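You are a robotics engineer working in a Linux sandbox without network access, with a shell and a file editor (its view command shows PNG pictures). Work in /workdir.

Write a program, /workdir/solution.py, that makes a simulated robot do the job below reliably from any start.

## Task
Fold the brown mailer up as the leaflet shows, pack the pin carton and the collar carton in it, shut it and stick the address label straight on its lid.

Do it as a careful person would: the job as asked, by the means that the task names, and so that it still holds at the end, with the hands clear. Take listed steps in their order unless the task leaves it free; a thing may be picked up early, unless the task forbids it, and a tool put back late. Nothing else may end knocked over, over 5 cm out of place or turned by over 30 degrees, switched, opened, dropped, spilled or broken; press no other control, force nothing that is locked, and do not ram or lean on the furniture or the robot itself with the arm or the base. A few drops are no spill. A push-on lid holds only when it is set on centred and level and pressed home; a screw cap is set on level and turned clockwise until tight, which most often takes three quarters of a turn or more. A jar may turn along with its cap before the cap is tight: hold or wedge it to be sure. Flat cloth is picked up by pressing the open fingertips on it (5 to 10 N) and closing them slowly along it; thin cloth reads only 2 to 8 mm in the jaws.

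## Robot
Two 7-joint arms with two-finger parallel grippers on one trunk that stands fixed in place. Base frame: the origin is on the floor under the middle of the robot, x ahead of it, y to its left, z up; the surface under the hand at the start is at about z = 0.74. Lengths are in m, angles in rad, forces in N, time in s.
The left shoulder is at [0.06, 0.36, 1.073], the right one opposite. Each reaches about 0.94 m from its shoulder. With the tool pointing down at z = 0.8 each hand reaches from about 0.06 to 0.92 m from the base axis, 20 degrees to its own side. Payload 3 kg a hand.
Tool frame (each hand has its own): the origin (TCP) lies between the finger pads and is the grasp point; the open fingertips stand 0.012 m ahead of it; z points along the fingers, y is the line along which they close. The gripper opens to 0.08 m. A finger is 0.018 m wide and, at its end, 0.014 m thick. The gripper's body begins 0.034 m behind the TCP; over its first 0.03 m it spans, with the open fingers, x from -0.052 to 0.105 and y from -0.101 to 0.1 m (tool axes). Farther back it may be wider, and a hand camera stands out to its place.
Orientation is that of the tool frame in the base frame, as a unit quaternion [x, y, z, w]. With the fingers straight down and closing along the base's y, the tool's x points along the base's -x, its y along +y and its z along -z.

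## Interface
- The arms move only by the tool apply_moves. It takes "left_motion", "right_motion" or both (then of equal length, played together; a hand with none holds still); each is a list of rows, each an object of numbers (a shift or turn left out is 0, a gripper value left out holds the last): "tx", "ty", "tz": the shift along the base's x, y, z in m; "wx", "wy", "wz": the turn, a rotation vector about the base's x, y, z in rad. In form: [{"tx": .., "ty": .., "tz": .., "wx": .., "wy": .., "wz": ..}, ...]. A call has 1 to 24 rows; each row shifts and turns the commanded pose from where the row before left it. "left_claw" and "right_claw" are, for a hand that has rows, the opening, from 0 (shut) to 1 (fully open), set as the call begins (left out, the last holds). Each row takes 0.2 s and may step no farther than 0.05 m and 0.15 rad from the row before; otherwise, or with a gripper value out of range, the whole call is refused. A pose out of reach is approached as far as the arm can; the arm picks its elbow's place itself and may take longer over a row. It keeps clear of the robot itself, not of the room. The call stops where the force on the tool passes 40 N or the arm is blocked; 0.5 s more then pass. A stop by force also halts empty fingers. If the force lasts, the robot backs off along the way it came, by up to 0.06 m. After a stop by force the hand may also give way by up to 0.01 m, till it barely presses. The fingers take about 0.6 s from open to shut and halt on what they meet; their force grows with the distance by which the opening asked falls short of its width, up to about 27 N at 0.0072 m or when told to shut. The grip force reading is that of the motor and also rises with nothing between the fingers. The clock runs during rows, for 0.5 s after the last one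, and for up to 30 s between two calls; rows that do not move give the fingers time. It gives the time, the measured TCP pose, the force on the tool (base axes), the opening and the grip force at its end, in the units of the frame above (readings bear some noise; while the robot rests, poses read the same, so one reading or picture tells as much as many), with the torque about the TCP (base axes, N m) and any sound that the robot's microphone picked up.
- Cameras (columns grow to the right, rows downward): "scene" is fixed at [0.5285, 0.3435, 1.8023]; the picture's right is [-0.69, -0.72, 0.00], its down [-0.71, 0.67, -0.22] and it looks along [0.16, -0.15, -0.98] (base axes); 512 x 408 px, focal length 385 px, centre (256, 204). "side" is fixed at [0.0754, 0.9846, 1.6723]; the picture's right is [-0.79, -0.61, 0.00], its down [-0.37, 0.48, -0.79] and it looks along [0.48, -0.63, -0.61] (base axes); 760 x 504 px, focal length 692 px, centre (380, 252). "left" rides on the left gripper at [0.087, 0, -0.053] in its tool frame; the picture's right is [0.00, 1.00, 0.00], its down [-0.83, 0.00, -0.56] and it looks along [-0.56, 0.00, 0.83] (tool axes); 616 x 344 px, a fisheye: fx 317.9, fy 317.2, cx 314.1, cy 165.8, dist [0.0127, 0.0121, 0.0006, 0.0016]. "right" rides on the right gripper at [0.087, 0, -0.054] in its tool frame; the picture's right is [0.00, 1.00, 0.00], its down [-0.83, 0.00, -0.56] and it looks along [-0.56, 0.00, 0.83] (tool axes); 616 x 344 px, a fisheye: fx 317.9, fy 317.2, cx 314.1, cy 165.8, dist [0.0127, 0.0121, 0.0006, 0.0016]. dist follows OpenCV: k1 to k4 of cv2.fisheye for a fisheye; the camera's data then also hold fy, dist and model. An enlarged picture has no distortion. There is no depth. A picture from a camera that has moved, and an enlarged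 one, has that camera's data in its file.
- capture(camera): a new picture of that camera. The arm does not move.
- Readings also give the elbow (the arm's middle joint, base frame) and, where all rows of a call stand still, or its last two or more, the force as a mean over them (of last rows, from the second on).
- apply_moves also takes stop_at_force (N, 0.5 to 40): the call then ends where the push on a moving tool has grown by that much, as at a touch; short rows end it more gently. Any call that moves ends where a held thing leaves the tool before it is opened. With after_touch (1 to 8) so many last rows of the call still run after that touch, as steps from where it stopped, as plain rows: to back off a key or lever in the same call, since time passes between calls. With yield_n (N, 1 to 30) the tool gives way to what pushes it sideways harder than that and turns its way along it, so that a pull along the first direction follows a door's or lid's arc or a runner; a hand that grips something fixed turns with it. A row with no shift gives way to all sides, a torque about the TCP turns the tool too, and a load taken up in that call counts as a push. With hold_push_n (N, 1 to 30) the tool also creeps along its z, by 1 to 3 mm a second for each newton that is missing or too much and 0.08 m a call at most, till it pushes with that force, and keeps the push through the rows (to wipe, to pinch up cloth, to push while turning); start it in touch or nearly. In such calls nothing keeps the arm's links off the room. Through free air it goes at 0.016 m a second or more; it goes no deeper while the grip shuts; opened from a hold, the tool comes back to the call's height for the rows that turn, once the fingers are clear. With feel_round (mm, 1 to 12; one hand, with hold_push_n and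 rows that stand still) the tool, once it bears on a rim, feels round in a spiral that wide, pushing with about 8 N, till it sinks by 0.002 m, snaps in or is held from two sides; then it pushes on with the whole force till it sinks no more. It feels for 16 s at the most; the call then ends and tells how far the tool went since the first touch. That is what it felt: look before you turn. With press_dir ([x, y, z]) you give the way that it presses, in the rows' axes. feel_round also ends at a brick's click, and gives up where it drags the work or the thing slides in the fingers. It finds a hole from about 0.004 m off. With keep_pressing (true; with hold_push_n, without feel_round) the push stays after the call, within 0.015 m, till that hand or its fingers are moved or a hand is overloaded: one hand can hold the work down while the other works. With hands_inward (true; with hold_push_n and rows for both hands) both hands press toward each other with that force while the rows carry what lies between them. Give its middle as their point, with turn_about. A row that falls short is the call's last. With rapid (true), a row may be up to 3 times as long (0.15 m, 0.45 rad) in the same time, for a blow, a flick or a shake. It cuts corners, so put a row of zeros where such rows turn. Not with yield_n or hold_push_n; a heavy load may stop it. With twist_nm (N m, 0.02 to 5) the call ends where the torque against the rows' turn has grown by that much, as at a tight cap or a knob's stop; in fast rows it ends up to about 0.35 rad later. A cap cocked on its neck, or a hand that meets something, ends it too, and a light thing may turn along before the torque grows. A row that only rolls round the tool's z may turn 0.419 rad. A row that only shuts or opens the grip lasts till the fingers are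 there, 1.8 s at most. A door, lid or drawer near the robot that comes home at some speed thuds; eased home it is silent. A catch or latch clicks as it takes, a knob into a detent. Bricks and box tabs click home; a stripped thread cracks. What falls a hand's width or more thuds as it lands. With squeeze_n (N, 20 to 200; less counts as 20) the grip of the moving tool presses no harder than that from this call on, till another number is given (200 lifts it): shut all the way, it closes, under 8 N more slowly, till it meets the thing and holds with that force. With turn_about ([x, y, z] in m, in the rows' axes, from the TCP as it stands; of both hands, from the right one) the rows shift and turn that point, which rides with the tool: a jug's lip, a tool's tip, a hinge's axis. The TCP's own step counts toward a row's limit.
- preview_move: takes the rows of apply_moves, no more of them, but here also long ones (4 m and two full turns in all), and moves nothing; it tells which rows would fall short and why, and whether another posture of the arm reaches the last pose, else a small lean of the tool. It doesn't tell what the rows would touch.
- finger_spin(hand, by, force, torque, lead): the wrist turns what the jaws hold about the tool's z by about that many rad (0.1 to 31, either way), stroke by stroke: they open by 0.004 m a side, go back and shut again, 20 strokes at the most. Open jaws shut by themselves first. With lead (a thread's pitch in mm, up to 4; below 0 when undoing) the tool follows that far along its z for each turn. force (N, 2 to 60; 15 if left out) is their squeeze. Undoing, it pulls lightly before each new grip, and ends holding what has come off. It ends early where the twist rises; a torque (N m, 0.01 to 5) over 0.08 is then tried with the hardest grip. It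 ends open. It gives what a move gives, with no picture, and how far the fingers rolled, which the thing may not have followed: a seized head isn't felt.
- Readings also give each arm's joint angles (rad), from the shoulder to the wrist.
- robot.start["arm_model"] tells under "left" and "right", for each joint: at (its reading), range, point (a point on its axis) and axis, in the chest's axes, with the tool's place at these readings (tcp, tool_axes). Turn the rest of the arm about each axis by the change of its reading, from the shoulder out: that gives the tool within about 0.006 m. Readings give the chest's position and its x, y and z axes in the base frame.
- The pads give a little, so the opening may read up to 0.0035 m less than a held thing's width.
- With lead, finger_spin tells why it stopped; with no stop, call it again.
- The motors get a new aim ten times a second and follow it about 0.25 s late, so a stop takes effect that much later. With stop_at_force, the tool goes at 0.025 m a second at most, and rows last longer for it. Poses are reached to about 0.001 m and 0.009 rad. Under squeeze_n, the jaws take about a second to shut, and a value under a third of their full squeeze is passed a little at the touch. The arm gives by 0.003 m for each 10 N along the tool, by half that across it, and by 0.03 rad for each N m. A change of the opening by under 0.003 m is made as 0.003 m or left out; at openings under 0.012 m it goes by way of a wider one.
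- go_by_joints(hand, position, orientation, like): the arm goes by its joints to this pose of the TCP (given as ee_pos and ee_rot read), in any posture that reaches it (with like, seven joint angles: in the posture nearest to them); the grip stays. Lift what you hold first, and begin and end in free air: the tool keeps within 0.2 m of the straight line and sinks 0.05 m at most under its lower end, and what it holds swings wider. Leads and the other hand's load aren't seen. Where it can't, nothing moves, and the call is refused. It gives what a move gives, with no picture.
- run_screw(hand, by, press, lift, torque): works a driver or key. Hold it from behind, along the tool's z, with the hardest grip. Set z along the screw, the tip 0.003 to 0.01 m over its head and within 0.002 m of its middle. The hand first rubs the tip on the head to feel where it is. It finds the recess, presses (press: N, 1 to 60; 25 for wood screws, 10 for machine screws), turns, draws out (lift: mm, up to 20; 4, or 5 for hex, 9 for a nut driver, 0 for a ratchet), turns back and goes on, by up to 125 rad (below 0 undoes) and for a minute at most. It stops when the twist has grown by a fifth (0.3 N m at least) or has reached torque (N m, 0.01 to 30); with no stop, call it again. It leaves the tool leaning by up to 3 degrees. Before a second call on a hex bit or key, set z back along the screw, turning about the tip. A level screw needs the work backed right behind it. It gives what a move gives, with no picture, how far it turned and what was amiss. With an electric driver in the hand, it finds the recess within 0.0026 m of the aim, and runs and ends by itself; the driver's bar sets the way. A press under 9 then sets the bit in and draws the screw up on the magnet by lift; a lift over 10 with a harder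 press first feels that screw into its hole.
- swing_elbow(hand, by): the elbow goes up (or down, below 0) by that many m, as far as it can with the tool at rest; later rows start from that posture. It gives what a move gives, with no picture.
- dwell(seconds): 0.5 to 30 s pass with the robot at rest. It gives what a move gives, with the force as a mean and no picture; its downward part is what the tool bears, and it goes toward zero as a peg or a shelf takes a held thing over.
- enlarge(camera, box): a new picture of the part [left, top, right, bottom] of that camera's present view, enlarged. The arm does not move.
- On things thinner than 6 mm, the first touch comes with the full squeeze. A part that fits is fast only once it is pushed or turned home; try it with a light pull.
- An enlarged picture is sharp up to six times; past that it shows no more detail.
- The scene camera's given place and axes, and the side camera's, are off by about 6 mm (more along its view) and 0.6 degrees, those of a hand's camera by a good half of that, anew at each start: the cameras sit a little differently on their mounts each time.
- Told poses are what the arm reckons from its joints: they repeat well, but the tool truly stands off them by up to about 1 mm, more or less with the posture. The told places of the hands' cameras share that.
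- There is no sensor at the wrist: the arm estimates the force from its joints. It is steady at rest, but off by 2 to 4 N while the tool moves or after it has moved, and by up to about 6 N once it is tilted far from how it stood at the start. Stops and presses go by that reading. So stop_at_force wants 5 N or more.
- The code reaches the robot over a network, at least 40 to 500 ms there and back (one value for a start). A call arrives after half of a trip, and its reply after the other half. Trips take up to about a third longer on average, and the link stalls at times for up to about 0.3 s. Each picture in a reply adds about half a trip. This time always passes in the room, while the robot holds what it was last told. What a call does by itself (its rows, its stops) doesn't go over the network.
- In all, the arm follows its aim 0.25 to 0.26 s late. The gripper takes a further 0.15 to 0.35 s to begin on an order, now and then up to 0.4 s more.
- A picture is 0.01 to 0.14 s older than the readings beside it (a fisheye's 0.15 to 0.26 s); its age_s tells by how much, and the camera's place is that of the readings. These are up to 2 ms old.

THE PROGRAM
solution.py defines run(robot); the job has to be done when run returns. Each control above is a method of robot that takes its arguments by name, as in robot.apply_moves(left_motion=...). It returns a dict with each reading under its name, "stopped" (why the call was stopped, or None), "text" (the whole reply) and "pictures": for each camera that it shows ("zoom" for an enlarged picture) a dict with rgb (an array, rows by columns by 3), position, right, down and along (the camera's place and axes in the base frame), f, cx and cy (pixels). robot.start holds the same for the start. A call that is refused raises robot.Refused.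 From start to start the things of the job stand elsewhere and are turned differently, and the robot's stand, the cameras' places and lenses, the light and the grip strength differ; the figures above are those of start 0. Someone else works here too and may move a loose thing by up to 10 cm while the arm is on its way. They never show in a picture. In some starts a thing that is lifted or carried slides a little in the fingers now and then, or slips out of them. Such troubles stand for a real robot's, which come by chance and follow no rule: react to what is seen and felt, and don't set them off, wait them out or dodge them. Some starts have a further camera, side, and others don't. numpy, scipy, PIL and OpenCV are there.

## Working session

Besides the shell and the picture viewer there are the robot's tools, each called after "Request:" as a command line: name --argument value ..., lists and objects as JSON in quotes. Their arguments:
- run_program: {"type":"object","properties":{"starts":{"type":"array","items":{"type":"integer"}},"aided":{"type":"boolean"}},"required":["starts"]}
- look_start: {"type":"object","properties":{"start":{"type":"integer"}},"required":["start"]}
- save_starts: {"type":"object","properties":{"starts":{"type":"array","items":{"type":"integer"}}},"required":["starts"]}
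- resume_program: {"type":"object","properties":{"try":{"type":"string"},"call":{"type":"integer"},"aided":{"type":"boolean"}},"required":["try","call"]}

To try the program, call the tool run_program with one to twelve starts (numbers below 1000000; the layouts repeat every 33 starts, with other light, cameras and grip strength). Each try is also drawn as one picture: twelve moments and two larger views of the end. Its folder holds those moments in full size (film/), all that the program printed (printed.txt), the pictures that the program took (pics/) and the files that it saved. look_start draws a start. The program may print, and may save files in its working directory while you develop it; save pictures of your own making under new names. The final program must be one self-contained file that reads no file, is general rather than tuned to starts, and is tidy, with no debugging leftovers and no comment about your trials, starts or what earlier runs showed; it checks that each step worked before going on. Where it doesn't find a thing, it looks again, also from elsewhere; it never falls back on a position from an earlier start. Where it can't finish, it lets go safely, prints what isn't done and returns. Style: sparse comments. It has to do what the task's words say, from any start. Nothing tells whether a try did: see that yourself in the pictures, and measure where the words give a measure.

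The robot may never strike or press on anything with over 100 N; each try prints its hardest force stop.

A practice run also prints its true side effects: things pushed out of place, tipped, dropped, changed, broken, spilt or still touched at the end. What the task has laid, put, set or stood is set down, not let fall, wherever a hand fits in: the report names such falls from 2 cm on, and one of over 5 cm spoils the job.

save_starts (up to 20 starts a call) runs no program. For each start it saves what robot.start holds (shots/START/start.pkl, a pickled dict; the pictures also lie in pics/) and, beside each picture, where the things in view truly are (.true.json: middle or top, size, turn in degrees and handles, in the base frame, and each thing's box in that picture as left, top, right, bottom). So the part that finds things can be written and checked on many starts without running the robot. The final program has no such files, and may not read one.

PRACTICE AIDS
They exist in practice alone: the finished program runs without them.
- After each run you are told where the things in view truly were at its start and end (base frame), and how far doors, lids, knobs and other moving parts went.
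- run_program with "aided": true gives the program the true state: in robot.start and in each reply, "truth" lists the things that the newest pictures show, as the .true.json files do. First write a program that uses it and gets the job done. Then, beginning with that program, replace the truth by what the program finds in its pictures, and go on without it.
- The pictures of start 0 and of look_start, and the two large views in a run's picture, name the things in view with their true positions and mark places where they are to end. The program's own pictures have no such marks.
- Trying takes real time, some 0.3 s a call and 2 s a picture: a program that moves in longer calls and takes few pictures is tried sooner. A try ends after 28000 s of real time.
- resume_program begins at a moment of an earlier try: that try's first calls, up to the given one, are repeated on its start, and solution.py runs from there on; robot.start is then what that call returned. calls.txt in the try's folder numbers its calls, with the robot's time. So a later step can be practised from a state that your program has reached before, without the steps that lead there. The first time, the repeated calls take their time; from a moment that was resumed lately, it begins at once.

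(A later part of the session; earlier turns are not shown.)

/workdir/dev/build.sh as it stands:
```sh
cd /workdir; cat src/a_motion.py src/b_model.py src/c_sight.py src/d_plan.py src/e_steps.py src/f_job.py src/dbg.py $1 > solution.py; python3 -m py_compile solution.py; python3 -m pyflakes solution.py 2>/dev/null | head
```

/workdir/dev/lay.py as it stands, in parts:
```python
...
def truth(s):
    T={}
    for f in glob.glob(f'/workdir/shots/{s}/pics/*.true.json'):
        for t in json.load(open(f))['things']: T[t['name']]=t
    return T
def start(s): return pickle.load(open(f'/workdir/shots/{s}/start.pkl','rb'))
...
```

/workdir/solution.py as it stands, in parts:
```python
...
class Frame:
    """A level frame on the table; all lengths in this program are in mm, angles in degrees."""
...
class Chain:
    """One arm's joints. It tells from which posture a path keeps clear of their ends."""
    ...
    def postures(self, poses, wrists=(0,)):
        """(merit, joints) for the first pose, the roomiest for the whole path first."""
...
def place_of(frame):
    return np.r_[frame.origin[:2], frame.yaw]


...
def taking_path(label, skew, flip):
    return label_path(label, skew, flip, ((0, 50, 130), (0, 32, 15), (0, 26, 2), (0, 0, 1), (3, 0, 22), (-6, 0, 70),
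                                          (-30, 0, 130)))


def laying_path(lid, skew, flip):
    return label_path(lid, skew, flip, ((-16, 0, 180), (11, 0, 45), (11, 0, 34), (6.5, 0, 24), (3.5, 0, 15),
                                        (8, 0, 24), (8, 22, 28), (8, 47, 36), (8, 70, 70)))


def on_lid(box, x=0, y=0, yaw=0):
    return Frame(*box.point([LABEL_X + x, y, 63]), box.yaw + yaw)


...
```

```bash
cd /workdir; grep -v '^[ .]*$' runs/051_start8/printed.txt | cut -c1-200; grep -v '^[ .]*$' runs/050_start9/printed.txt | cut -c1-200 | grep -v heard
```

```text
[1] survey t=220 blank [530.  78.   0.] err [-1.  -1.1  0.3] cartons [([  45. , -105.4,   42.4]), ([-187.8, -128.7,  -76.6])] edge 350.0 places [([528.,  80.]), ([560., 140.])] room 21 21
 L -0.43 0.78 0.76 2.34 0.19 0.10 -1.61 R -0.24 0.81 0.73 2.24 0.01 0.09 -1.30
[2] start L e[0 0 0] F[-5 2 25] w60 R e[0 0 0] F[1 -5 -1] w48 M [1 1 2] -0 t0 fw=37
[ 0.5 44.6  2.8] [  0.9 -94.   25.8]
[5] a=40 True L [ 0.5 44.7  3. ] L e[0 0 0] F[-5 3 26] w60 R e[-1 1 -0] F[1 -5 -1] w48 M [1 1 3] -0 t2 fw=39
[7] a=50 True L [ 0.5 44.8  3.2] L e[0 0 0] F[-4 4 25] w60 R e[-0 1 0] F[2 -2 1] w48 M [1 1 4] -0 t3 bw=3 fw=44
[9] a=60 True L [ 0.5 45.1  3.5] L e[0 0 1] F[-4 4 27] w60 R e[-1 2 -0] F[-0 -4 0] w48 M [1 1 9] -0 t8 bw=8 fw=40
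[11] a=70 True L [ 0.6 45.1  3.7] L e[0 0 1] F[-4 2 24] w60 R e[-1 0 -0] F[-1 -6 1] w48 M [1 2 10] -0 t10 bw=10 fw=48
[13] a=80 True L [ 0.6 45.2  3.8] L e[0 1 1] F[-4 3 25] w60 R e[0 -0 -0] F[-1 -5 1] w48 M [1 2 10] -0 t10 bw=10 fw=60
[15] a=90 True L [ 0.6 45.2  3.7] L e[0 1 1] F[-4 3 25] w60 R e[0 0 0] F[-1 -6 2] w48 M [1 2 10] -0 t10 bw=10 fw=77
[17] a=100 True L [ 0.6 45.2  3.7] L e[0 1 1] F[-3 2 24] w60 R e[1 1 0] F[0 -6 2] w48 M [1 2 10] -0 t9 bw=9 fw=94
[19] a=110 True L [ 0.6 45.1  3.3] L e[0 0 0] F[-3 2 23] w60 R e[-0 1 0] F[0 -4 -0] w48 M [1 1 7] -0 t6 bw=6 fw=109
[21] a=120 True L [ 0.6 45.   2.6] L e[0 0 -0] F[-3 2 23] w60 R e[-0 2 -0] F[-1 -6 2] w48 M [1 1 2] -0 t0 fw=121
[23] a=130 True L [ 0.7 44.9  2.6] L e[0 0 -0] F[-4 3 24] w60 R e[-0 2 1] F[-0 -3 4] w48 M [1 1 1] -0 t0 fw=131
[25] a=140 True L [ 0.7 44.9  2.6] L e[0 0 -0] F[-3 2 24] w60 R e[-0 1 2] F[1 -6 8] w48 M [1 1 1] -0 t0 fw=139 lfe=-8 rfe=-8
[26] end address label [  45. -324.   75.] yaw -90.0 tilt 0
[26] end pin carton [-45. 507.  10.] yaw 0.0 tilt 0
[26] end collar carton [ 89. 506.   9.] yaw -180.0 tilt 0
[26] fw=139 lfe=-8 rfe=-8
[26] end t=243
[26] survey t=43 blank [631. 128.  94.] err [ 1.2 -0.1  0.2] cartons [([ 0.9, -2.1, -0.8]), ([ 0.9,  0.4, -0.3])] edge 452.0 places [([630.,  90.]), ([530., 140.])] room 24 18
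[34]   STOPPED ['fetch_carton'] stopped in row 6 (left hand): the held thing left the tool; the commanded pose is now the measured one
[34] set the collar carton aside: the left hand was stopped
[73]   look t=152 at [631. 128.  94.] err [ 1.1 -0.3  0.2] misfit [8] 
[80]   STOPPED ['touch_down'] stopped in row 6 (left hand): the force on the tool passed its limit at 40 N (the readings are from after the 
[97]   look t=203 at [637. 127.  92.] err [ 0.9 -0.4  0.2] misfit [8] 
[128]   look t=282 at [627.  89.   1.] err [ 1.3 -0.2 -0.3] misfit [38] 
[143]   edge 1.0 [ -3 -12   2] [-7  1 24] | [  0 -13   4] [-6  2 24]
[151] raise the front wall
[159]   look t=360 at [629.  89.   1.] err [ 1.1 -0.9 -0.2] misfit [9, 9473] fw=88 lfe=-17 rfe=-17
[174]   edge 0.5 [ 2  9 -1] [-4 -8 31] | [1 9 2] [-4 -8 30]
[186] raise the back wall
[194]   look t=458 at [630.  88.   0.] err [ 1.7 -1.2  0.1] misfit [0, 40655] bw=85 fw=88 lbe=-10 lfe=-17 rbe=-10 rfe=-17 tf=18
[211]   look t=503 at [531. 141. -90.] err [ 0.2 -0.2  0.1] misfit [0] bw=78 fw=88 lbe=-10 lfe=-17 rbe=-10 rfe=-17 tf=18
[243] turn the ears in
[251]   look t=614 at [531. 141. -90.] err [ 1.3 -0.9  0.2] misfit [0, 460, 239, 705] bw=76 fw=88 lbe=-10 lfe=-17 rbe=86 rfe=88 tf=18
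[283] turn the ears in
[291]   look t=728 at [531. 141. -89.] err [ 1.2 -0.7  0.5] misfit [0, 430, 198, 624] bw=77 fw=88 lbe=87 lfe=87 rbe=86 rfe=88 tf=18
[304]   edge 0.6 [  1 -11   2] [-3  0 19] | [ -1 -12   6] [-2  1 18]
[311] raise a side wall
[319]   look t=810 at [532. 142. -89.] err [ 1.1 -0.7 -0.4] misfit [0, 7947] bw=77 fw=88 lbe=87 lfe=87 rbe=87 rfe=88 riw=13 row=49 tf=18
[353] roll a side wall in
[361]   look t=914 at [534. 141. -88.] err [ 0.7 -0.6 -0.5] misfit [0, 1394, 3831] bw=88 fw=88 lbe=87 lfe=87 rbe=89 rfe=89 riw=87 row=90 rwt=93 tf=18
[374]   edge 0.6 [ 1 12 -2] [ 0 -1 18] | [0 9 5] [-1 -4 18]
[381] raise a side wall
[389]   look t=992 at [535. 139. -87.] err [ 0.6 -1.4  0. ] misfit [0, 6592] bw=89 fw=90 lbe=87 lfe=87 liw=12 low=47 rbe=89 rfe=89 riw=87 row=90 rwt=93 tf=18
[423] roll a side wall in
[431]   look t=1093 at [535. 139. -88.] err [ 0.3 -0.9 -0.1] misfit [0, 1286, 4236] bw=89 fw=90 lbe=89 lfe=89 liw=88 low=90 lwt=92 rbe=89 rfe=89 riw=86 row=90 rwt=93 tf=17
[437]   look t=1105 at [535. 139. -88.] err [ 0.4 -0.8 -0.1] misfit [0] bw=89 fw=90 lbe=89 lfe=89 liw=88 low=90 lwt=92 rbe=89 rfe=89 riw=86 row=90 rwt=93 tf=17
[440] inside 0.00
[452] in hand [-1.9  1.9 -1.8] 55
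[461] inside 1.00
[467]   look t=1171 at [536. 139. -88.] err [ 0.7 -1.  -0.1] misfit [0] bw=89 fw=90 lbe=89 lfe=89 liw=88 low=90 lwt=92 rbe=89 rfe=89 riw=86 row=90 rwt=93 tf=17
[470] inside 0.00
[482] in hand [-0.5  0.1  0.6] 85
[491] inside 1.00
[497]   look t=1238 at [536. 138. -88.] err [ 0.5 -1.  -0. ] misfit [0] bw=89 fw=90 lbe=89 lfe=89 liw=88 low=90 lwt=92 rbe=89 rfe=89 riw=86 row=90 rwt=93 tf=17
[518] fold a wing in
[526]   look t=1312 at [536. 136. -88.] err [ 0.2 -0.8  0.1] misfit [0, 1449] bw=89 fw=90 lbe=89 lfe=89 liw=87 low=90 lwt=92 rbe=89 rfe=89 riw=87 rlw=92 row=90 rwt=93 tf=17
[547] fold a wing in
[555]   look t=1386 at [536. 137. -87.] err [-0.2 -0.5 -0.4] misfit [0, 1173] bw=89 fw=90 lbe=89 lfe=89 liw=87 llw=94 low=90 lwt=92 rbe=89 rfe=89 riw=87 rlw=89 row=90 rwt=93 tf=17
[564] fold the tuck
[571]   look t=1426 at [536. 137. -87.] err [-0.2 -0.5 -0.3] misfit [0, 797] bw=89 fw=90 lbe=89 lfe=89 liw=87 llw=94 low=90 lwt=92 rbe=89 rfe=89 riw=87 rlw=89 row=90 rwt=93 tf=50
[586] shut the lid
[593]   look t=1480 at [530. 137. -88.] err [-0.3 -1.4 -0.5] misfit [0, 3916] bw=91 fw=89 lbe=89 lfe=89 liw=88 llw=93 low=90 lwt=91 lid=92 rbe=89 rfe=89 riw=88 rlw=89 row=90 rwt=91 tf=88
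[599] label [ 568.9 -243.9  -79.2] err [ 0.9  0.1 -0.2] grip [15, 0]
[604] label again [ 0.1 -1.5  0. ]
[611]   REFUSED go_by_joints right [0.48, 0.11, 0.99] it found no way there; nothing moved
[612]   REFUSED go_by_joints right [0.48, 0.11, 0.99] it found no way there; nothing moved
[613]   REFUSED go_by_joints right [0.48, 0.11, 0.99] it found no way there; nothing moved
[614]   REFUSED go_by_joints right [0.48, 0.11, 0.99] it found no way there; nothing moved
[615]   REFUSED go_by_joints right [0.48, 0.11, 0.99] it found no way there; nothing moved
[616]   REFUSED go_by_joints right [0.48, 0.11, 0.99] it found no way there; nothing moved
Stopped: the right arm can't reach its work. Not done: stick the label on.
[617] end address label [389. -17. 298.] yaw 8.0 tilt 37
[617] end pin carton [-28.  -1.  13.] yaw -92.0 tilt 0
[617] end collar carton [29.  0. 12.] yaw -91.0 tilt 0
[617] bw=91 fw=89 lbe=90 lfe=89 liw=88 llw=93 low=90 lwt=91 lid=92 rbe=90 rfe=89 riw=88 rlw=89 row=90 rwt=91 tf=88
[617] end t=1538
```

```bash
cd /workdir; grep -v '^[ .]*$' runs/050_start30/printed.txt | cut -c1-150 | grep -v heard | grep -v 'look t' | tail -26; cat dev/lay.py | head -50
```

```text
[449] pack the pin carton: the left hand was stopped
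[461] inside 0.00
[473] in hand [ 0.1  0.1 -0.1] 140
[482] inside 1.00
[491] inside 0.00
[503] in hand [ 0.7 -0.2 -4.1] 105
[512] inside 1.00
[539] fold a wing in
[568] fold a wing in
[585] fold the tuck
[598]   STOPPED ['shut_lid'] stopped in row 14 (left hand): the held thing left the tool; the commanded pose is now the measured one
[608] shut the lid
[621] label [ 644.  -134.4  -74.3] err [-0.   0.6 -0.3] grip [15, 0]
[626] label again [ 0.3  0.3 -0.4]
[633]   REFUSED go_by_joints right [0.47, 0.21, 0.99] it found no way there; nothing moved
[634]   REFUSED go_by_joints right [0.47, 0.21, 0.99] it found no way there; nothing moved
[635]   REFUSED go_by_joints right [0.47, 0.21, 0.99] it found no way there; nothing moved
[636]   REFUSED go_by_joints right [0.47, 0.21, 0.99] it found no way there; nothing moved
[637]   REFUSED go_by_joints right [0.47, 0.21, 0.99] it found no way there; nothing moved
[638]   REFUSED go_by_joints right [0.47, 0.21, 0.99] it found no way there; nothing moved
Stopped: the right arm can't reach its work. Not done: stick the label on.
[639] end address label [376.  77. 298.] yaw 15.0 tilt 37
[639] end pin carton [-28.   1.  13.] yaw 90.0 tilt 0
[639] end collar carton [27.  3. 12.] yaw 90.0 tilt 0
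[639] bw=91 fw=89 lbe=90 lfe=89 liw=87 llw=93 low=90 lwt=93 lid=92 rbe=90 rfe=89 riw=90 rlw=90 row=90 rwt=89 tf=88
[639] end t=1290
import json,glob,pickle,numpy as np
def truth(s):
    T={}
    for f in glob.glob(f'/workdir/shots/{s}/pics/*.true.json'):
        for t in json.load(open(f))['things']: T[t['name']]=t
    return T
def start(s): return pickle.load(open(f'/workdir/shots/{s}/start.pkl','rb'))
if __name__=='__main__':
  for s in range(33):
    T=truth(s); st=start(s)
    f=lambda n:('%4.0f %4.0f %4.0f'%(T[n]['centre'][0]*1e3,T[n]['centre'][1]*1e3,T[n]['yaw']) if n in T else '      ?       ')
    o=[n for n in T if not n.startswith('brown mailer') and n not in ['pin carton','collar carton','label feeder','address label']]
    c=st['pictures']['scene']
    print('%2d'%s,'|'.join(f(n) for n in ['brown mailer','pin carton','collar carton','label feeder']+o[:1]),'| cam',np.round(c['position'],2),round(c['f']),c['rgb'].shape[:2], o[1:])
```

View /workdir/runs/050_start9/film/11_1543s.png

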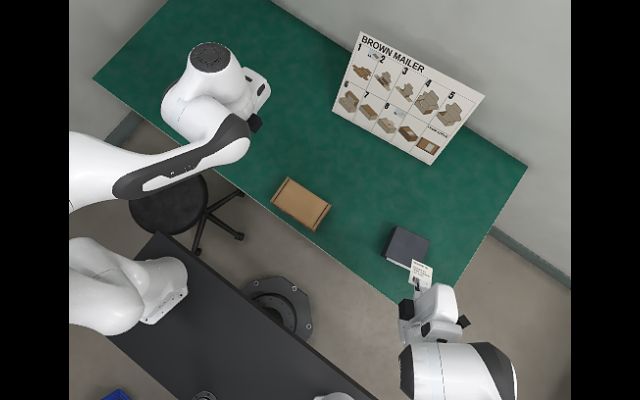

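```bash
cd /workdir; bash dev/build.sh; cat > dev/lab.py <<'EOF'
import sys; sys.path.insert(0,'/workdir'); sys.path.insert(0,'/workdir/dev')
from solution import *
import lay, time
def whole(label, box, skew, flip):
    t, l = taking_path(label, skew, flip), laying_path(on_lid(box), skew, flip)
    return t + l
for s in range(int(sys.argv[1]),33,2):
    T=lay.truth(s); st=lay.start(s)
    if 'address label' not in T: print(s,'no label'); continue
    c=np.array(T['address label']['centre'])*1000; L=Frame(*c,T['address label']['yaw'])
    ch=Chain(st,'right'); out=[]
    y=max(0,c[1]+375)
    for bx in (530,590):
        box=Frame(bx,y,740,-90); got=None; t=time.time()
        for skew in (0,15,-15,30,-30,42,-42):
            for flip in (0,1):
                P=ch.postures(whole(L,box,skew,flip),(0,-2,2))
                if P and got is None: got=(skew,flip,round(P[0][0],2),P[0][1].round(1).tolist())
            if got: break
        out.append(got)
    print(s,place_of(L).round(0),round(y),*out,flush=True)
EOF
(python3 dev/lab.py 0 > /tmp/a.txt & python3 dev/lab.py 1 > /tmp/b.txt; wait); cat /tmp/a.txt /tmp/b.txt | sort -n | cut -c1-190
```

```text
0 [ 631. -193.  -97.] 182 (0, 0, np.float64(0.41), [0.4, 0.0, 0.1, 2.5, -2.2, 0.6, 1.0]) (0, 0, np.float64(0.41), [0.4, 0.0, 0.1, 2.5, -2.2, 0.6, 1.0])
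1 [ 436. -372.  -86.] 3 None None
2 [ 787. -199.  -61.] 176 (0, 0, np.float64(0.08), [-1.1, 1.1, 1.2, 2.0, -2.4, 0.2, -0.3]) (0, 0, np.float64(0.08), [-1.1, 1.1, 1.2, 2.0, -2.4, 0.2, -0.3])
3 [ 710. -268.  -66.] 107 (0, 0, np.float64(-0.0), [1.6, 1.1, -1.5, 2.5, 2.5, 1.1, -3.4]) (0, 0, np.float64(-0.01), [1.6, 1.1, -1.5, 2.5, 2.5, 1.1, -3.4])
4 [ 648. -369.  -87.] 6 (-15, 0, np.float64(0.11), [-0.0, -0.0, 0.0, 2.5, -2.6, 0.4, 1.0]) (-15, 0, np.float64(0.11), [-0.0, -0.0, 0.0, 2.5, -2.6, 0.4, 1.0])
5 [ 621. -199. -124.] 176 (0, 0, np.float64(0.5), [0.6, 0.1, 0.1, 2.4, -1.5, 1.0, 0.8]) (0, 0, np.float64(0.5), [0.6, 0.1, 0.1, 2.4, -1.5, 1.0, 0.8])
6 [ 675. -221.  -88.] 154 (0, 0, np.float64(0.06), [-0.1, 0.1, 0.3, 2.4, -2.7, 0.4, 1.2]) (0, 0, np.float64(0.06), [-0.1, 0.1, 0.3, 2.4, -2.7, 0.4, 1.2])
7 [ 671. -374. -100.] 1 (-15, 0, np.float64(0.49), [0.0, 0.0, 0.0, 2.5, -2.1, 0.6, 0.8]) (-15, 0, np.float64(0.49), [0.0, 0.0, 0.0, 2.5, -2.1, 0.6, 0.8])
8 [ 576. -245.  -90.] 130 (0, 0, np.float64(0.08), [0.3, -0.2, 0.0, 2.7, -2.6, 0.5, 1.2]) (0, 0, np.float64(0.08), [0.3, -0.2, 0.0, 2.7, -2.6, 0.5, 1.2])
9 [ 568. -244.  -79.] 131 (-15, 0, np.float64(0.26), [0.3, -0.2, 0.0, 2.8, -2.4, 0.5, 0.9]) (15, 0, np.float64(-0.04), [-1.1, -0.9, 1.4, 2.9, 2.5, 1.1, -3.4])
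10 [ 606. -232.  -91.] 143 (0, 0, np.float64(0.14), [0.3, -0.1, 0.0, 2.6, -2.5, 0.5, 1.2]) (0, 0, np.float64(0.14), [0.3, -0.1, 0.0, 2.6, -2.5, 0.5, 1.2])
11 [ 780. -236.  -63.] 139 (0, 0, np.float64(0.01), [-1.1, 1.1, 1.2, 2.0, -2.5, 0.2, -0.2]) (0, 0, np.float64(0.01), [-1.1, 1.1, 1.2, 2.0, -2.5, 0.2, -0.2])
12 [ 609. -272.  -98.] 103 (0, 0, np.float64(0.22), [0.2, -0.1, 0.0, 2.7, -2.4, 0.5, 1.1]) (0, 0, np.float64(0.22), [0.2, -0.1, 0.0, 2.7, -2.4, 0.5, 1.1])
13 [ 481. -363.  -50.] 12 None (15, 1, np.float64(-0.01), [-2.0, -1.0, 1.4, 2.8, 1.7, 2.0, -0.9])
14 [ 634. -190.  -95.] 185 (0, 0, np.float64(0.36), [0.3, 0.0, 0.1, 2.5, -2.3, 0.6, 1.0]) (0, 0, np.float64(0.36), [0.3, 0.0, 0.1, 2.5, -2.3, 0.6, 1.0])
15 [ 633. -239.  -76.] 136 (-15, 0, np.float64(0.16), [0.2, -0.0, 0.0, 2.6, -2.5, 0.5, 1.0]) (15, 0, np.float64(-0.04), [-1.3, -0.8, 1.5, 2.7, 2.4, 1.1, -3.4])
16 [ 484. -216.  -73.] 159 (-15, 0, np.float64(0.07), [-0.2, -0.6, 0.8, 2.9, -2.5, 0.3, 1.4]) (-15, 0, np.float64(0.07), [-0.2, -0.6, 0.8, 2.9, -2.5, 0.3, 1.4])
17 [ 761. -335.  -83.] 40 (15, 0, np.float64(0.05), [1.3, 1.3, -1.5, 2.3, 2.5, 1.3, -3.1]) (15, 0, np.float64(0.05), [1.3, 1.3, -1.5, 2.3, 2.5, 1.3, -3.1])
18 [ 662. -328.  -76.] 47 (-30, 0, np.float64(0.38), [0.1, 0.0, 0.1, 2.5, -2.3, 0.6, 0.7]) (-30, 0, np.float64(0.38), [0.1, 0.0, 0.1, 2.5, -2.3, 0.6, 0.7])
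19 [ 665. -298.  -72.] 77 (-30, 0, np.float64(0.35), [0.1, 0.0, 0.1, 2.5, -2.3, 0.6, 0.7]) (-30, 0, np.float64(0.35), [0.1, 0.0, 0.1, 2.5, -2.3, 0.6, 0.7])
20 [ 598. -353.  -55.] 22 (-42, 0, np.float64(0.04), [0.0, -0.2, 0.0, 2.7, -2.7, 0.6, 0.9]) (42, 1, np.float64(0.06), [-0.3, 0.3, -0.2, 2.1, 1.1, 1.5, -0.5])
21 [ 643. -321.  -81.] 54 (-15, 0, np.float64(0.07), [0.1, -0.0, 0.0, 2.6, -2.6, 0.4, 1.1]) (-15, 0, np.float64(0.07), [0.1, -0.0, 0.0, 2.6, -2.6, 0.4, 1.1])
22 [ 608. -156.  -75.] 219 (-15, 0, np.float64(0.38), [0.4, -0.0, 0.0, 2.6, -2.2, 0.6, 0.9]) (15, 0, np.float64(-0.04), [-1.1, -0.8, 1.5, 2.7, 2.5, 0.9, -3.4])
23 [ 637. -361. -115.] 14 (0, 0, np.float64(0.45), [0.2, -0.0, -0.1, 2.6, -2.2, 0.6, 1.0]) (0, 0, np.float64(0.45), [0.2, -0.0, -0.1, 2.6, -2.2, 0.6, 1.0])
24 [ 601. -253.  -61.] 122 (0, 1, np.float64(-0.04), [-1.3, -1.0, 1.5, 2.8, 2.5, 1.2, -0.3]) (0, 1, np.float64(-0.02), [-1.3, -1.0, 1.5, 2.8, 2.4, 1.1, -0.4])
25 [ 731. -239. -102.] 136 (0, 0, np.float64(0.45), [0.3, 0.2, -0.0, 2.2, -2.2, 0.5, 0.9]) (0, 0, np.float64(0.45), [0.3, 0.2, -0.0, 2.2, -2.2, 0.5, 0.9])
26 [ 763. -416.  -82.] 0 (0, 0, np.float64(-0.04), [1.3, 1.3, -1.5, 2.3, 2.6, 1.1, -3.2]) (0, 0, np.float64(-0.04), [1.3, 1.3, -1.5, 2.3, 2.6, 1.1, -3.2])
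27 [ 637. -387. -101.] 0 (-15, 0, np.float64(0.42), [0.0, -0.0, 0.1, 2.6, -2.1, 0.6, 0.8]) (-15, 0, np.float64(0.46), [0.2, -0.0, -0.1, 2.6, -2.1, 0.6, 0.8])
28 [ 515. -244. -102.] 131 (0, 0, np.float64(0.19), [-0.6, -0.7, 1.2, 2.8, -2.3, 0.2, 1.6]) (0, 0, np.float64(0.19), [-0.6, -0.7, 1.2, 2.8, -2.3, 0.2, 1.6])
29 [ 704. -220. -104.] 155 (0, 0, np.float64(0.5), [0.3, 0.2, 0.1, 2.3, -2.1, 0.6, 0.9]) (0, 0, np.float64(0.5), [0.3, 0.2, 0.1, 2.3, -2.1, 0.6, 0.9])
30 [ 644. -135.  -74.] 240 (15, 0, np.float64(-0.01), [1.9, 0.8, -1.5, 2.5, 2.5, 0.8, -3.4]) (15, 0, np.float64(-0.0), [1.9, 0.8, -1.5, 2.5, 2.5, 0.8, -3.4])
31 [ 624. -359.  -81.] 16 (-30, 0, np.float64(0.4), [0.1, -0.1, 0.0, 2.6, -2.2, 0.6, 0.7]) (-30, 0, np.float64(0.41), [0.1, -0.1, 0.0, 2.6, -2.2, 0.6, 0.7])
32 [ 695. -353.  -60.] 22 (0, 1, np.float64(-0.03), [1.3, 1.0, -1.5, 2.5, 2.3, 1.4, -0.4]) (0, 1, np.float64(0.07), [1.3, 1.0, -1.5, 2.5, 2.3, 1.4, -0.4])
```

```bash
cd /workdir; cat > dev/lab2.py <<'EOF'
import sys; sys.path.insert(0,'/workdir'); sys.path.insert(0,'/workdir/dev')
from solution import *
import lay, time
SK=(-42,-30,-15,0,15,30,42)
def best(ch,path):
    P=ch.postures(path,(0,-2,2))
    if not P: return '    . '
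    m,j=P[0]; return f"{m:5.2f}{'-' if j[4]<-1 else '+' if j[4]>1 else '0'}"
ch=Chain(lay.start(0),'right')
if sys.argv[1]=='lay':
  for bx,by in ((530,0),(590,0),(530,70),(590,70),(530,140),(590,140),(530,230),(590,230)):
    print((bx,by),' | '.join(''.join(best(ch,laying_path(on_lid(Frame(bx,by,740,-90)),k,f)) for k in SK) for f in (0,1)),flush=True)
else:
  for s in (0,1,2,3,4,8,9,13,16,17,18,20,24,26,30,32):
    T=lay.truth(s); c=np.array(T['address label']['centre'])*1000; L=Frame(*c,T['address label']['yaw'])
    print('%2d'%s,place_of(L).round(0),' | '.join(''.join(best(ch,taking_path(L,k,f)) for k in SK) for f in (0,1)),flush=True)
EOF
(python3 dev/lab2.py lay > /tmp/a.txt & python3 dev/lab2.py take > /tmp/b.txt; wait); cat /tmp/a.txt /tmp/b.txt | cut -c1-190; python3 -c "
import sys; sys.path.insert(0,'dev'); import lay; print(lay.start(0)['arm_model']['right']['range'])"
```

```text
(530, 0)  0.50- 0.50- 0.50- 0.50- 0.30-    .     .  |  0.50- 0.50- 0.50- 0.50- 0.30-    .     . 
(590, 0)  0.50- 0.50- 0.50- 0.50- 0.23-    . -0.01+ |  0.50- 0.50- 0.50- 0.50- 0.23-    .  0.12+
(530, 70)  0.500 0.50- 0.50- 0.50- 0.47-    .     .  |  0.500 0.50- 0.50- 0.50- 0.47-    .     . 
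(590, 70)  0.50- 0.50- 0.50- 0.50- 0.41-    .     .  |  0.50- 0.50- 0.50- 0.50- 0.41-    .     . 
(530, 140)  0.50- 0.50- 0.50- 0.50- 0.50- 0.13-    .  |  0.50- 0.50- 0.50- 0.50- 0.50- 0.13-    . 
(590, 140)  0.50- 0.50- 0.50- 0.49- 0.50- 0.08-    .  |  0.50- 0.50- 0.50- 0.49- 0.50- 0.08-    . 
(530, 230)     .  0.50- 0.50- 0.49- 0.50- 0.35-    .  |     .  0.50- 0.50- 0.49- 0.50- 0.35-    . 
(590, 230)     .  0.50- 0.50- 0.50- 0.50- 0.30-    .  |     .  0.50- 0.50- 0.50- 0.50- 0.30-    . 
 0 [ 631. -193.  -97.]  0.50- 0.50- 0.50- 0.41-    .     . -0.04+ |  0.50- 0.50- 0.50- 0.41-    .  0.02+ 0.37+
 1 [ 436. -372.  -86.]     .  0.02-    .     . -0.00+    .     .  |     .  0.03-    .     . -0.00+    .     . 
 2 [ 787. -199.  -61.]  0.50- 0.34--0.00+ 0.23+ 0.300 0.420 0.450 |  0.50- 0.34--0.00+ 0.34+ 0.50+ 0.49+ 0.50+
 3 [ 710. -268.  -66.]  0.50- 0.27-    .  0.15+ 0.35+ 0.410 0.440 |  0.50- 0.27-    .  0.24+ 0.50+ 0.50+ 0.50+
 4 [ 648. -369.  -87.]  0.50- 0.49- 0.11-    .  0.14+    .  0.170 |  0.50- 0.49- 0.11-    .  0.34+ 0.50+ 0.50+
 8 [ 576. -245.  -90.]  0.49- 0.40- 0.36- 0.08-    .  0.17+ 0.10+ |  0.49- 0.40- 0.39- 0.08-    .  0.29+ 0.38+
 9 [ 568. -244.  -79.]  0.37- 0.36- 0.25-    .  0.04+ 0.35+    .  |  0.37- 0.36- 0.25-    .  0.15+ 0.39+ 0.34+
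13 [ 481. -363.  -50.]     .     .  0.13+    .  0.050-0.040 0.300 |     .     .  0.13+ 0.11+ 0.24+ 0.40+ 0.500
16 [ 484. -216.  -73.]  0.16- 0.14- 0.10-    .  0.06+ 0.23+-0.030 |  0.16- 0.14- 0.10-    .  0.06+ 0.23+ 0.13+
17 [ 761. -335.  -83.]  0.50- 0.50- 0.16-    .  0.29+ 0.320 0.390 |  0.50- 0.50- 0.16-    .  0.47+ 0.50+ 0.50+
18 [ 662. -328.  -76.]  0.50- 0.38-    .  0.06+ 0.26+ 0.110 0.410 |  0.50- 0.38-    .  0.06+ 0.50+ 0.50+ 0.50+
20 [ 598. -353.  -55.]  0.04-    .  0.22+ 0.22+    .  0.430 0.430 |  0.04-    .  0.23+ 0.43+ 0.50+ 0.50+ 0.50+
24 [ 601. -253.  -61.]  0.39- 0.17-    .  0.09+ 0.02+    .  0.390 |  0.39- 0.17-    .  0.24+ 0.43+ 0.50+ 0.50+
26 [ 763. -416.  -82.]  0.50- 0.42--0.02- 0.13+ 0.38+ 0.400 0.430 |  0.50- 0.42--0.02- 0.17+ 0.50+ 0.50+ 0.50+
30 [ 644. -135.  -74.]  0.50- 0.50- 0.40-    .  0.03+ 0.32+ 0.19+ |  0.50- 0.50- 0.40-    .  0.10+ 0.50+ 0.50+
32 [ 695. -353.  -60.]  0.21-    .  0.13+ 0.43+ 0.390 0.430 0.440 |  0.21-    .  0.13+ 0.50+ 0.50+ 0.50+ 0.50+
[[-2.86234, 2.86234], [-1.72788, 1.72788], [-2.86234, 2.86234], [0.10472, 3.03687], [-2.86234, 2.86234], [-0.57596, 3.12414], [-3.64774, 2.07694]]
```

```bash
cd /workdir; sed -n 74,90p runs/050_start9/calls.txt | tr '\n' ';'; python3 dev/mkres.py 050_start9 79 '
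joints(A); box = job.box
print(box.local(A.at("left")), A.pose("left")[1].apply([1,0,0]), A.force("left"), A.width("left"))
p, q = A.aim["left"]
for k in range(1, 14):
    ok = A.move({"left": (p - [0, 0, k], q)}, speed=10)
    print(k, ok, (A.at("left")[2] - 740).round(2), A.force("left"), np.round(A.last["left_ft_torque"], 2).tolist(), A.last["stopped"])
    if not ok or A.force("left")[2] > 25: break
for speed in (10, 10, 5):
    A.move({"left": (p, q)}, speed=20)
    ok = A.move({"left": (p - [0, 0, 14], q)}, speed=speed, stop_at_force=6)
    print(speed, ok, (A.at("left")[2] - 740).round(2), A.force("left"), A.last["stopped"])
'; bash dev/build.sh dev/x.py
```

```text
74 159.7 s go_by_joints;75 162.1 s apply_moves;76 165.6 s go_by_joints;77 168.1 s apply_moves;78 168.6 s enlarge;79 170.9 s apply_moves;80 173.0 s apply_moves;81 174.3 s apply_moves;82 176.4 s apply_moves;83 178.8 s apply_moves;84 179.9 s apply_moves;85 180.7 s enlarge;86 182.5 s apply_moves;87 184.5 s apply_moves;88 186.6 s apply_moves;89 187.2 s capture;90 191.9 s apply_moves;
```

Request:
resume_program --try "050_start9" --call 79 --aided true

```text
start 9: the program ran to its end; ended at 202 s after 21 calls; force stops 0; side effects: none; picture: runs/052_start9/film.png
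truly, at the start (base frame, m): brown mailer middle [0.63, 0.128, 0.741], turned 94.0 degrees; pin carton middle [0.581, 0.402, 0.75], turned -166.0 degrees; brown mailer inside top [0.626, 0.128, 0.743], turned 94.0 degrees; collar carton middle [0.743, 0.406, 0.749], turned 87.0 degrees; address label middle [0.568, -0.244, 0.815], turned -79.0 degrees; brown mailer right inner wall middle [0.616, 0.317, 0.741], turned to -0.0 degrees (shut 90.0, open 0.0); label feeder middle [0.612, -0.236, 0.777], turned -79.0 degrees; brown mailer right wall top middle [0.619, 0.283, 0.741], turned to -0.0 degrees (shut 90.0, open 0.0); brown mailer right back ear middle [0.541, 0.23, 0.741], turned to 0.0 degrees (shut 90.0, open 0.0); brown mailer right lid wing middle [0.459, 0.216, 0.741], turned to 0.0 degrees (shut 90.0, open 0.0); brown mailer right outer wall middle [0.621, 0.248, 0.741], turned to -0.0 degrees (shut 90.0, open 0.0); brown mailer left inner wall middle [0.644, -0.06, 0.741], turned to -0.0 degrees (shut 90.0, open 0.0); brown mailer left wall top middle [0.642, -0.026, 0.741], turned to -0.0 degrees (shut 90.0, open 0.0); brown mailer left outer wall middle [0.639, 0.009, 0.741], turned to -0.0 degrees (shut 90.0, open 0.0); brown mailer left front ear middle [0.719, 0.027, 0.741], turned to -0.0 degrees (shut 90.0, open 0.0); brown mailer right front ear middle [0.704, 0.242, 0.741], turned to -0.0 degrees (shut 90.0, open 0.0)
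truly, at the end (base frame, m): brown mailer middle [0.63, 0.128, 0.741], turned 94.0 degrees; pin carton middle [0.661, 0.595, 0.75], turned -180.0 degrees; brown mailer inside top [0.626, 0.128, 0.743], turned 94.0 degrees; collar carton middle [0.527, 0.595, 0.749], turned 180.0 degrees; address label middle [0.568, -0.244, 0.815], turned -79.0 degrees; brown mailer right back ear middle [0.541, 0.23, 0.741], turned to 0.0 degrees (shut 90.0, open 0.0); brown mailer right wall top middle [0.619, 0.283, 0.741], turned to -0.0 degrees (shut 90.0, open 0.0); brown mailer right outer wall middle [0.621, 0.248, 0.741], turned to -0.0 degrees (shut 90.0, open 0.0); brown mailer right inner wall middle [0.616, 0.317, 0.741], turned to -0.0 degrees (shut 90.0, open 0.0); brown mailer left front ear middle [0.719, 0.027, 0.741], turned to -0.0 degrees (shut 90.0, open 0.0); brown mailer right lid wing middle [0.459, 0.216, 0.741], turned to 0.0 degrees (shut 90.0, open 0.0); brown mailer left wall top middle [0.642, -0.026, 0.741], turned to -0.0 degrees (shut 90.0, open 0.0); brown mailer left inner wall middle [0.644, -0.06, 0.741], turned to -0.0 degrees (shut 90.0, open 0.0); brown mailer left outer wall middle [0.639, 0.009, 0.741], turned to -0.0 degrees (shut 90.0, open 0.0); brown mailer back wall middle [0.547, 0.122, 0.741], turned to -0.0 degrees (shut 90.0, open 0.0); brown mailer right front ear middle [0.704, 0.242, 0.741], turned to -0.0 degrees (shut 90.0, open 0.0)
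truly, parts that move: brown mailer right inner wall turns from 90 (shut) to 0 (open) degrees: -0 at the start, -0 to -0 on the way, -0 at the end; brown mailer right wall top turns from 90 (shut) to 0 (open) degrees: -0 at the start, -0 to -0 on the way, -0 at the end; brown mailer right back ear turns from 90 (shut) to 0 (open) degrees: 0 at the start, 0 to 0 on the way, 0 at the end; brown mailer right lid wing turns from 90 (shut) to 0 (open) degrees: 0 at the start, 0 to 0 on the way, 0 at the end; brown mailer right outer wall turns from 90 (shut) to 0 (open) degrees: -0 at the start, -0 to -0 on the way, -0 at the end; brown mailer left inner wall turns from 90 (shut) to 0 (open) degrees: -0 at the start, -0 to -0 on the way, -0 at the end; brown mailer left wall top turns from 90 (shut) to 0 (open) degrees: -0 at the start, -0 to -0 on the way, -0 at the end; brown mailer left outer wall turns from 90 (shut) to 0 (open) degrees: -0 at the start, -0 to -0 on the way, -0 at the end
```

```bash
cd /workdir; grep -v '^[ .]*$' runs/052_start9/printed.txt | cut -c1-260
```

```text
[1] survey t=171 blank [631. 128.  94.] err [ 1.1 -0.3  0.2] cartons [([ -79.1, -195.1,   13.2]), ([ 216.9, -188.6,   86.7])] edge 452.0 places [([630.,  90.]), ([530., 140.])] room 24 18
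 L 0.24 0.49 -0.06 2.36 0.10 0.28 0.10 R 0.46 0.87 0.02 1.37 -0.02 0.90 0.49
[154.1  69.5   7.9] [-1. -0. -0.] [ 0.1 -2.   0.2] 0.0
1 True 6.7 [ 0.2 -2.   0.1] [0.22, 0.07, 0.01] None
2 True 5.8 [ 0.4 -2.3 -0.1] [0.29, 0.09, -0.01] None
3 True 4.8 [ 0.4 -1.9  0.7] [0.25, 0.05, -0.03] None
4 True 4.0 [ 0.6 -1.7  1. ] [0.24, 0.07, -0.03] None
5 True 3.1 [ 0.5 -1.5  0.8] [0.22, 0.06, -0.03] None
6 True 1.9 [ 0.6 -1.4  0.7] [0.19, 0.1, -0.03] None
7 True 1.1 [ 0.1 -1.4  0.7] [0.15, 0.05, -0.01] None
8 True 0.2 [-0.2 -0.8  0.9] [0.12, 0.04, -0.01] None
9 True 0.2 [-0.8 -0.8  3.2] [0.14, 0.07, -0.02] None
10 True 0.2 [-1.3 -0.7  5.7] [0.15, 0.1, 0.0] None
11 True 0.2 [-2.4 -0.5  8.3] [0.14, 0.13, -0.01] None
12 True 0.2 [-3.2 -0.2 10.8] [0.15, 0.17, -0.01] None
13 True 0.2 [-3.9 -0.2 13.3] [0.16, 0.2, 0.0] None
10 False 0.3 [ 0.4 -1.3  0.3] stopped in row 7 (left hand): the force on the tool changed by as much as was asked; the commanded pose now lies on the row's line, as far along as the tool got
10 False 0.4 [ 0.4 -1.7  0.2] stopped in row 6 (left hand): the force on the tool changed by as much as was asked; the commanded pose now lies on the row's line, as far along as the tool got
5 False 0.4 [ 0.8 -1.3  0.3] stopped in row 11 (left hand): the force on the tool changed by as much as was asked; the commanded pose now lies on the row's line, as far along as the tool got
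[21] end address label [-367.   88.   75.] yaw -173.0 tilt 0
[21] end pin carton [464. -64.  10.] yaw 86.0 tilt 0
[21] end collar carton [473.  70.   9.] yaw 86.0 tilt 0
[21] 
[21] end t=201
```

```bash
cd /workdir; python3 dev/mkres.py 050_start9 80 '
box = job.box; print(robot.start["text"]); print(A.at("left"))
p, q = A.aim["left"]
A.move({"left": (p + [0, 0, 1.3], q)}); print(A.at("left"), A.force("left"))
for d in ([3, 0, 0], [3, -3, 0], [0, 0, 0]):
    A.move({"left": (p + [0, 0, 1.3] + d, q)}); print(A.at("left"), A.force("left"), A.last["stopped"])
for speed in (10, 10):
    A.move({"left": (p + [0, 0, 8], q)}, speed=20)
    ok = A.move({"left": (p - [0, 0, 6], q)}, speed=speed, stop_at_force=6)
    print(speed, ok, (A.at("left")[2] - 740).round(2), A.force("left"), A.last["stopped"])
'; bash dev/build.sh dev/x.py
```

```text
(no output)
```

Request:
resume_program --try "050_start9" --call 80

```text
start 9: the program ran to its end; ended at 187 s after 9 calls; force stops 1, the hardest at 40 N; side effects: none; picture: runs/053_start9/film.png
truly, at the start (base frame, m): brown mailer middle [0.63, 0.128, 0.741], turned 94.0 degrees; pin carton middle [0.581, 0.402, 0.75], turned -166.0 degrees; brown mailer inside top [0.626, 0.128, 0.743], turned 94.0 degrees; collar carton middle [0.743, 0.406, 0.749], turned 87.0 degrees; address label middle [0.568, -0.244, 0.815], turned -79.0 degrees; brown mailer right inner wall middle [0.616, 0.317, 0.741], turned to -0.0 degrees (shut 90.0, open 0.0); label feeder middle [0.612, -0.236, 0.777], turned -79.0 degrees; brown mailer right wall top middle [0.619, 0.283, 0.741], turned to -0.0 degrees (shut 90.0, open 0.0); brown mailer right back ear middle [0.541, 0.23, 0.741], turned to 0.0 degrees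 (shut 90.0, open 0.0); brown mailer right lid wing middle [0.459, 0.216, 0.741], turned to 0.0 degrees (shut 90.0, open 0.0); brown mailer right outer wall middle [0.621, 0.248, 0.741], turned to -0.0 degrees (shut 90.0, open 0.0); brown mailer left inner wall middle [0.644, -0.06, 0.741], turned to -0.0 degrees (shut 90.0, open 0.0); brown mailer left wall top middle [0.642, -0.026, 0.741], turned to -0.0 degrees (shut 90.0, open 0.0); brown mailer left outer wall middle [0.639, 0.009, 0.741], turned to -0.0 degrees (shut 90.0, open 0.0); brown mailer left front ear middle [0.719, 0.027, 0.741], turned to -0.0 degrees (shut 90.0, open 0.0); brown mailer right front ear middle [0.704, 0.242, 0.741], turned to -0.0 degrees (shut 90.0, open 0.0)
truly, at the end (base frame, m): brown mailer middle [0.63, 0.128, 0.741], turned 94.0 degrees; pin carton middle [0.661, 0.595, 0.75], turned -180.0 degrees; brown mailer inside top [0.626, 0.128, 0.743], turned 94.0 degrees; collar carton middle [0.527, 0.595, 0.749], turned 180.0 degrees; address label middle [0.568, -0.244, 0.815], turned -79.0 degrees; brown mailer right back ear middle [0.541, 0.23, 0.741], turned to 0.0 degrees (shut 90.0, open 0.0); brown mailer right wall top middle [0.619, 0.283, 0.741], turned to -0.0 degrees (shut 90.0, open 0.0); brown mailer right outer wall middle [0.621, 0.248, 0.741], turned to -0.0 degrees (shut 90.0, open 0.0); brown mailer right inner wall middle [0.616, 0.317, 0.741], turned to -0.0 degrees (shut 90.0, open 0.0); brown mailer left front ear middle [0.719, 0.027, 0.741], turned to -0.0 degrees (shut 90.0, open 0.0); brown mailer right lid wing middle [0.459, 0.216, 0.741], turned to 0.0 degrees (shut 90.0, open 0.0); brown mailer left wall top middle [0.642, -0.026, 0.741], turned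 to -0.0 degrees (shut 90.0, open 0.0); brown mailer left inner wall middle [0.644, -0.06, 0.741], turned to -0.0 degrees (shut 90.0, open 0.0); brown mailer left outer wall middle [0.639, 0.009, 0.741], turned to -0.0 degrees (shut 90.0, open 0.0); brown mailer back wall middle [0.547, 0.122, 0.741], turned to -0.0 degrees (shut 90.0, open 0.0); brown mailer right front ear middle [0.704, 0.242, 0.741], turned to -0.0 degrees (shut 90.0, open 0.0)
truly, parts that move: brown mailer right inner wall turns from 90 (shut) to 0 (open) degrees: -0 at the start, -0 to -0 on the way, -0 at the end; brown mailer right wall top turns from 90 (shut) to 0 (open) degrees: -0 at the start, -0 to -0 on the way, -0 at the end; brown mailer right back ear turns from 90 (shut) to 0 (open) degrees: 0 at the start, 0 to 0 on the way, 0 at the end; brown mailer right lid wing turns from 90 (shut) to 0 (open) degrees: 0 at the start, 0 to 0 on the way, 0 at the end; brown mailer right outer wall turns from 90 (shut) to 0 (open) degrees: -0 at the start, -0 to -0 on the way, -0 at the end; brown mailer left inner wall turns from 90 (shut) to 0 (open) degrees: -0 at the start, -0 to -0 on the way, -0 at the end; brown mailer left wall top turns from 90 (shut) to 0 (open) degrees: -0 at the start, -0 to -0 on the way, -0 at the end; brown mailer left outer wall turns from 90 (shut) to 0 (open) degrees: -0 at the start, -0 to -0 on the way, -0 at the end
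```

```bash
cd /workdir; grep -v '^[ .]*$' runs/053_start9/printed.txt | cut -c1-300
```

```text
[1] survey t=173 blank [631. 128.  94.] err [631. 128.  94.] cartons [([582., 400.,  13.]), ([744., 406.,  87.])] edge 452.0 places [([630.,  90.]), ([530., 140.])] room 24 18
time: 173.0
left_ee_pos: [0.5505, 0.2758, 0.7523]
left_ee_rot: [-0.001, 1.0, -0.001, 0.001]
left_contact_force: [-0.2, -1.5, 0.7]
left_ft_torque: [0.14, 0.09, 0.01]
left_grip_width: 0.0
left_grasp_force: 0.0
left_joint angles: [0.239, 0.517, -0.054, 2.356, 0.103, 0.269, 0.096]
left_elbow: [0.282, 0.31, 1.3069]
right_ee_pos: [0.7122, -0.0207, 0.8321]
right_ee_rot: [0.0, 1.0, 0.0, 0.0]
right_contact_force: [0.8, 0.6, -0.7]
right_ft_torque: [0.09, 0.08, -0.07]
right_grip_width: 0.0
right_grasp_force: 25.8
right_joint angles: [0.463, 0.873, 0.021, 1.368, -0.021, 0.902, 0.49]
right_elbow: [0.3231, -0.2261, 1.2129]
left joints allow a turn about the tool's z of: [4.538, -2.618]
chest position: [-0.0002, 0.0002, 1.0729]
chest axes: [[1.0, 0.0, 0.0], [0.0, 1.0, 0.0], [0.0, 0.0, 1.0]]
stops so far: 1, the hardest at 40 N
stopped in row 6 (left hand): the force on the tool passed its limit at 40 N (the readings are from after the stop); the commanded pose is now the measured one
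[550.5 275.8 740.3]
[550.6 275.6 741.3] [ 0.3 -1.6 -0.2]
[553.4 275.4 741.3] [ 0.1 -1.3 -0.7] None
[553.9 273.2 741.2] [ 0.5 -0.5 -0.8] None
[550.3 276.5 741.2] [ 0.6 -0.9 -0.5] None
10 False 0.3 [ 0.  -0.9 -0.6] stopped in row 7 (left hand): the force on the tool changed by as much as was asked; the commanded pose now lies on the row's line, as far along as the tool got
10 False 0.2 [-0.1 -1.5  0.2] stopped in row 7 (left hand): the force on the tool changed by as much as was asked; the commanded pose now lies on the row's line, as far along as the tool got
[9] end t=187
```

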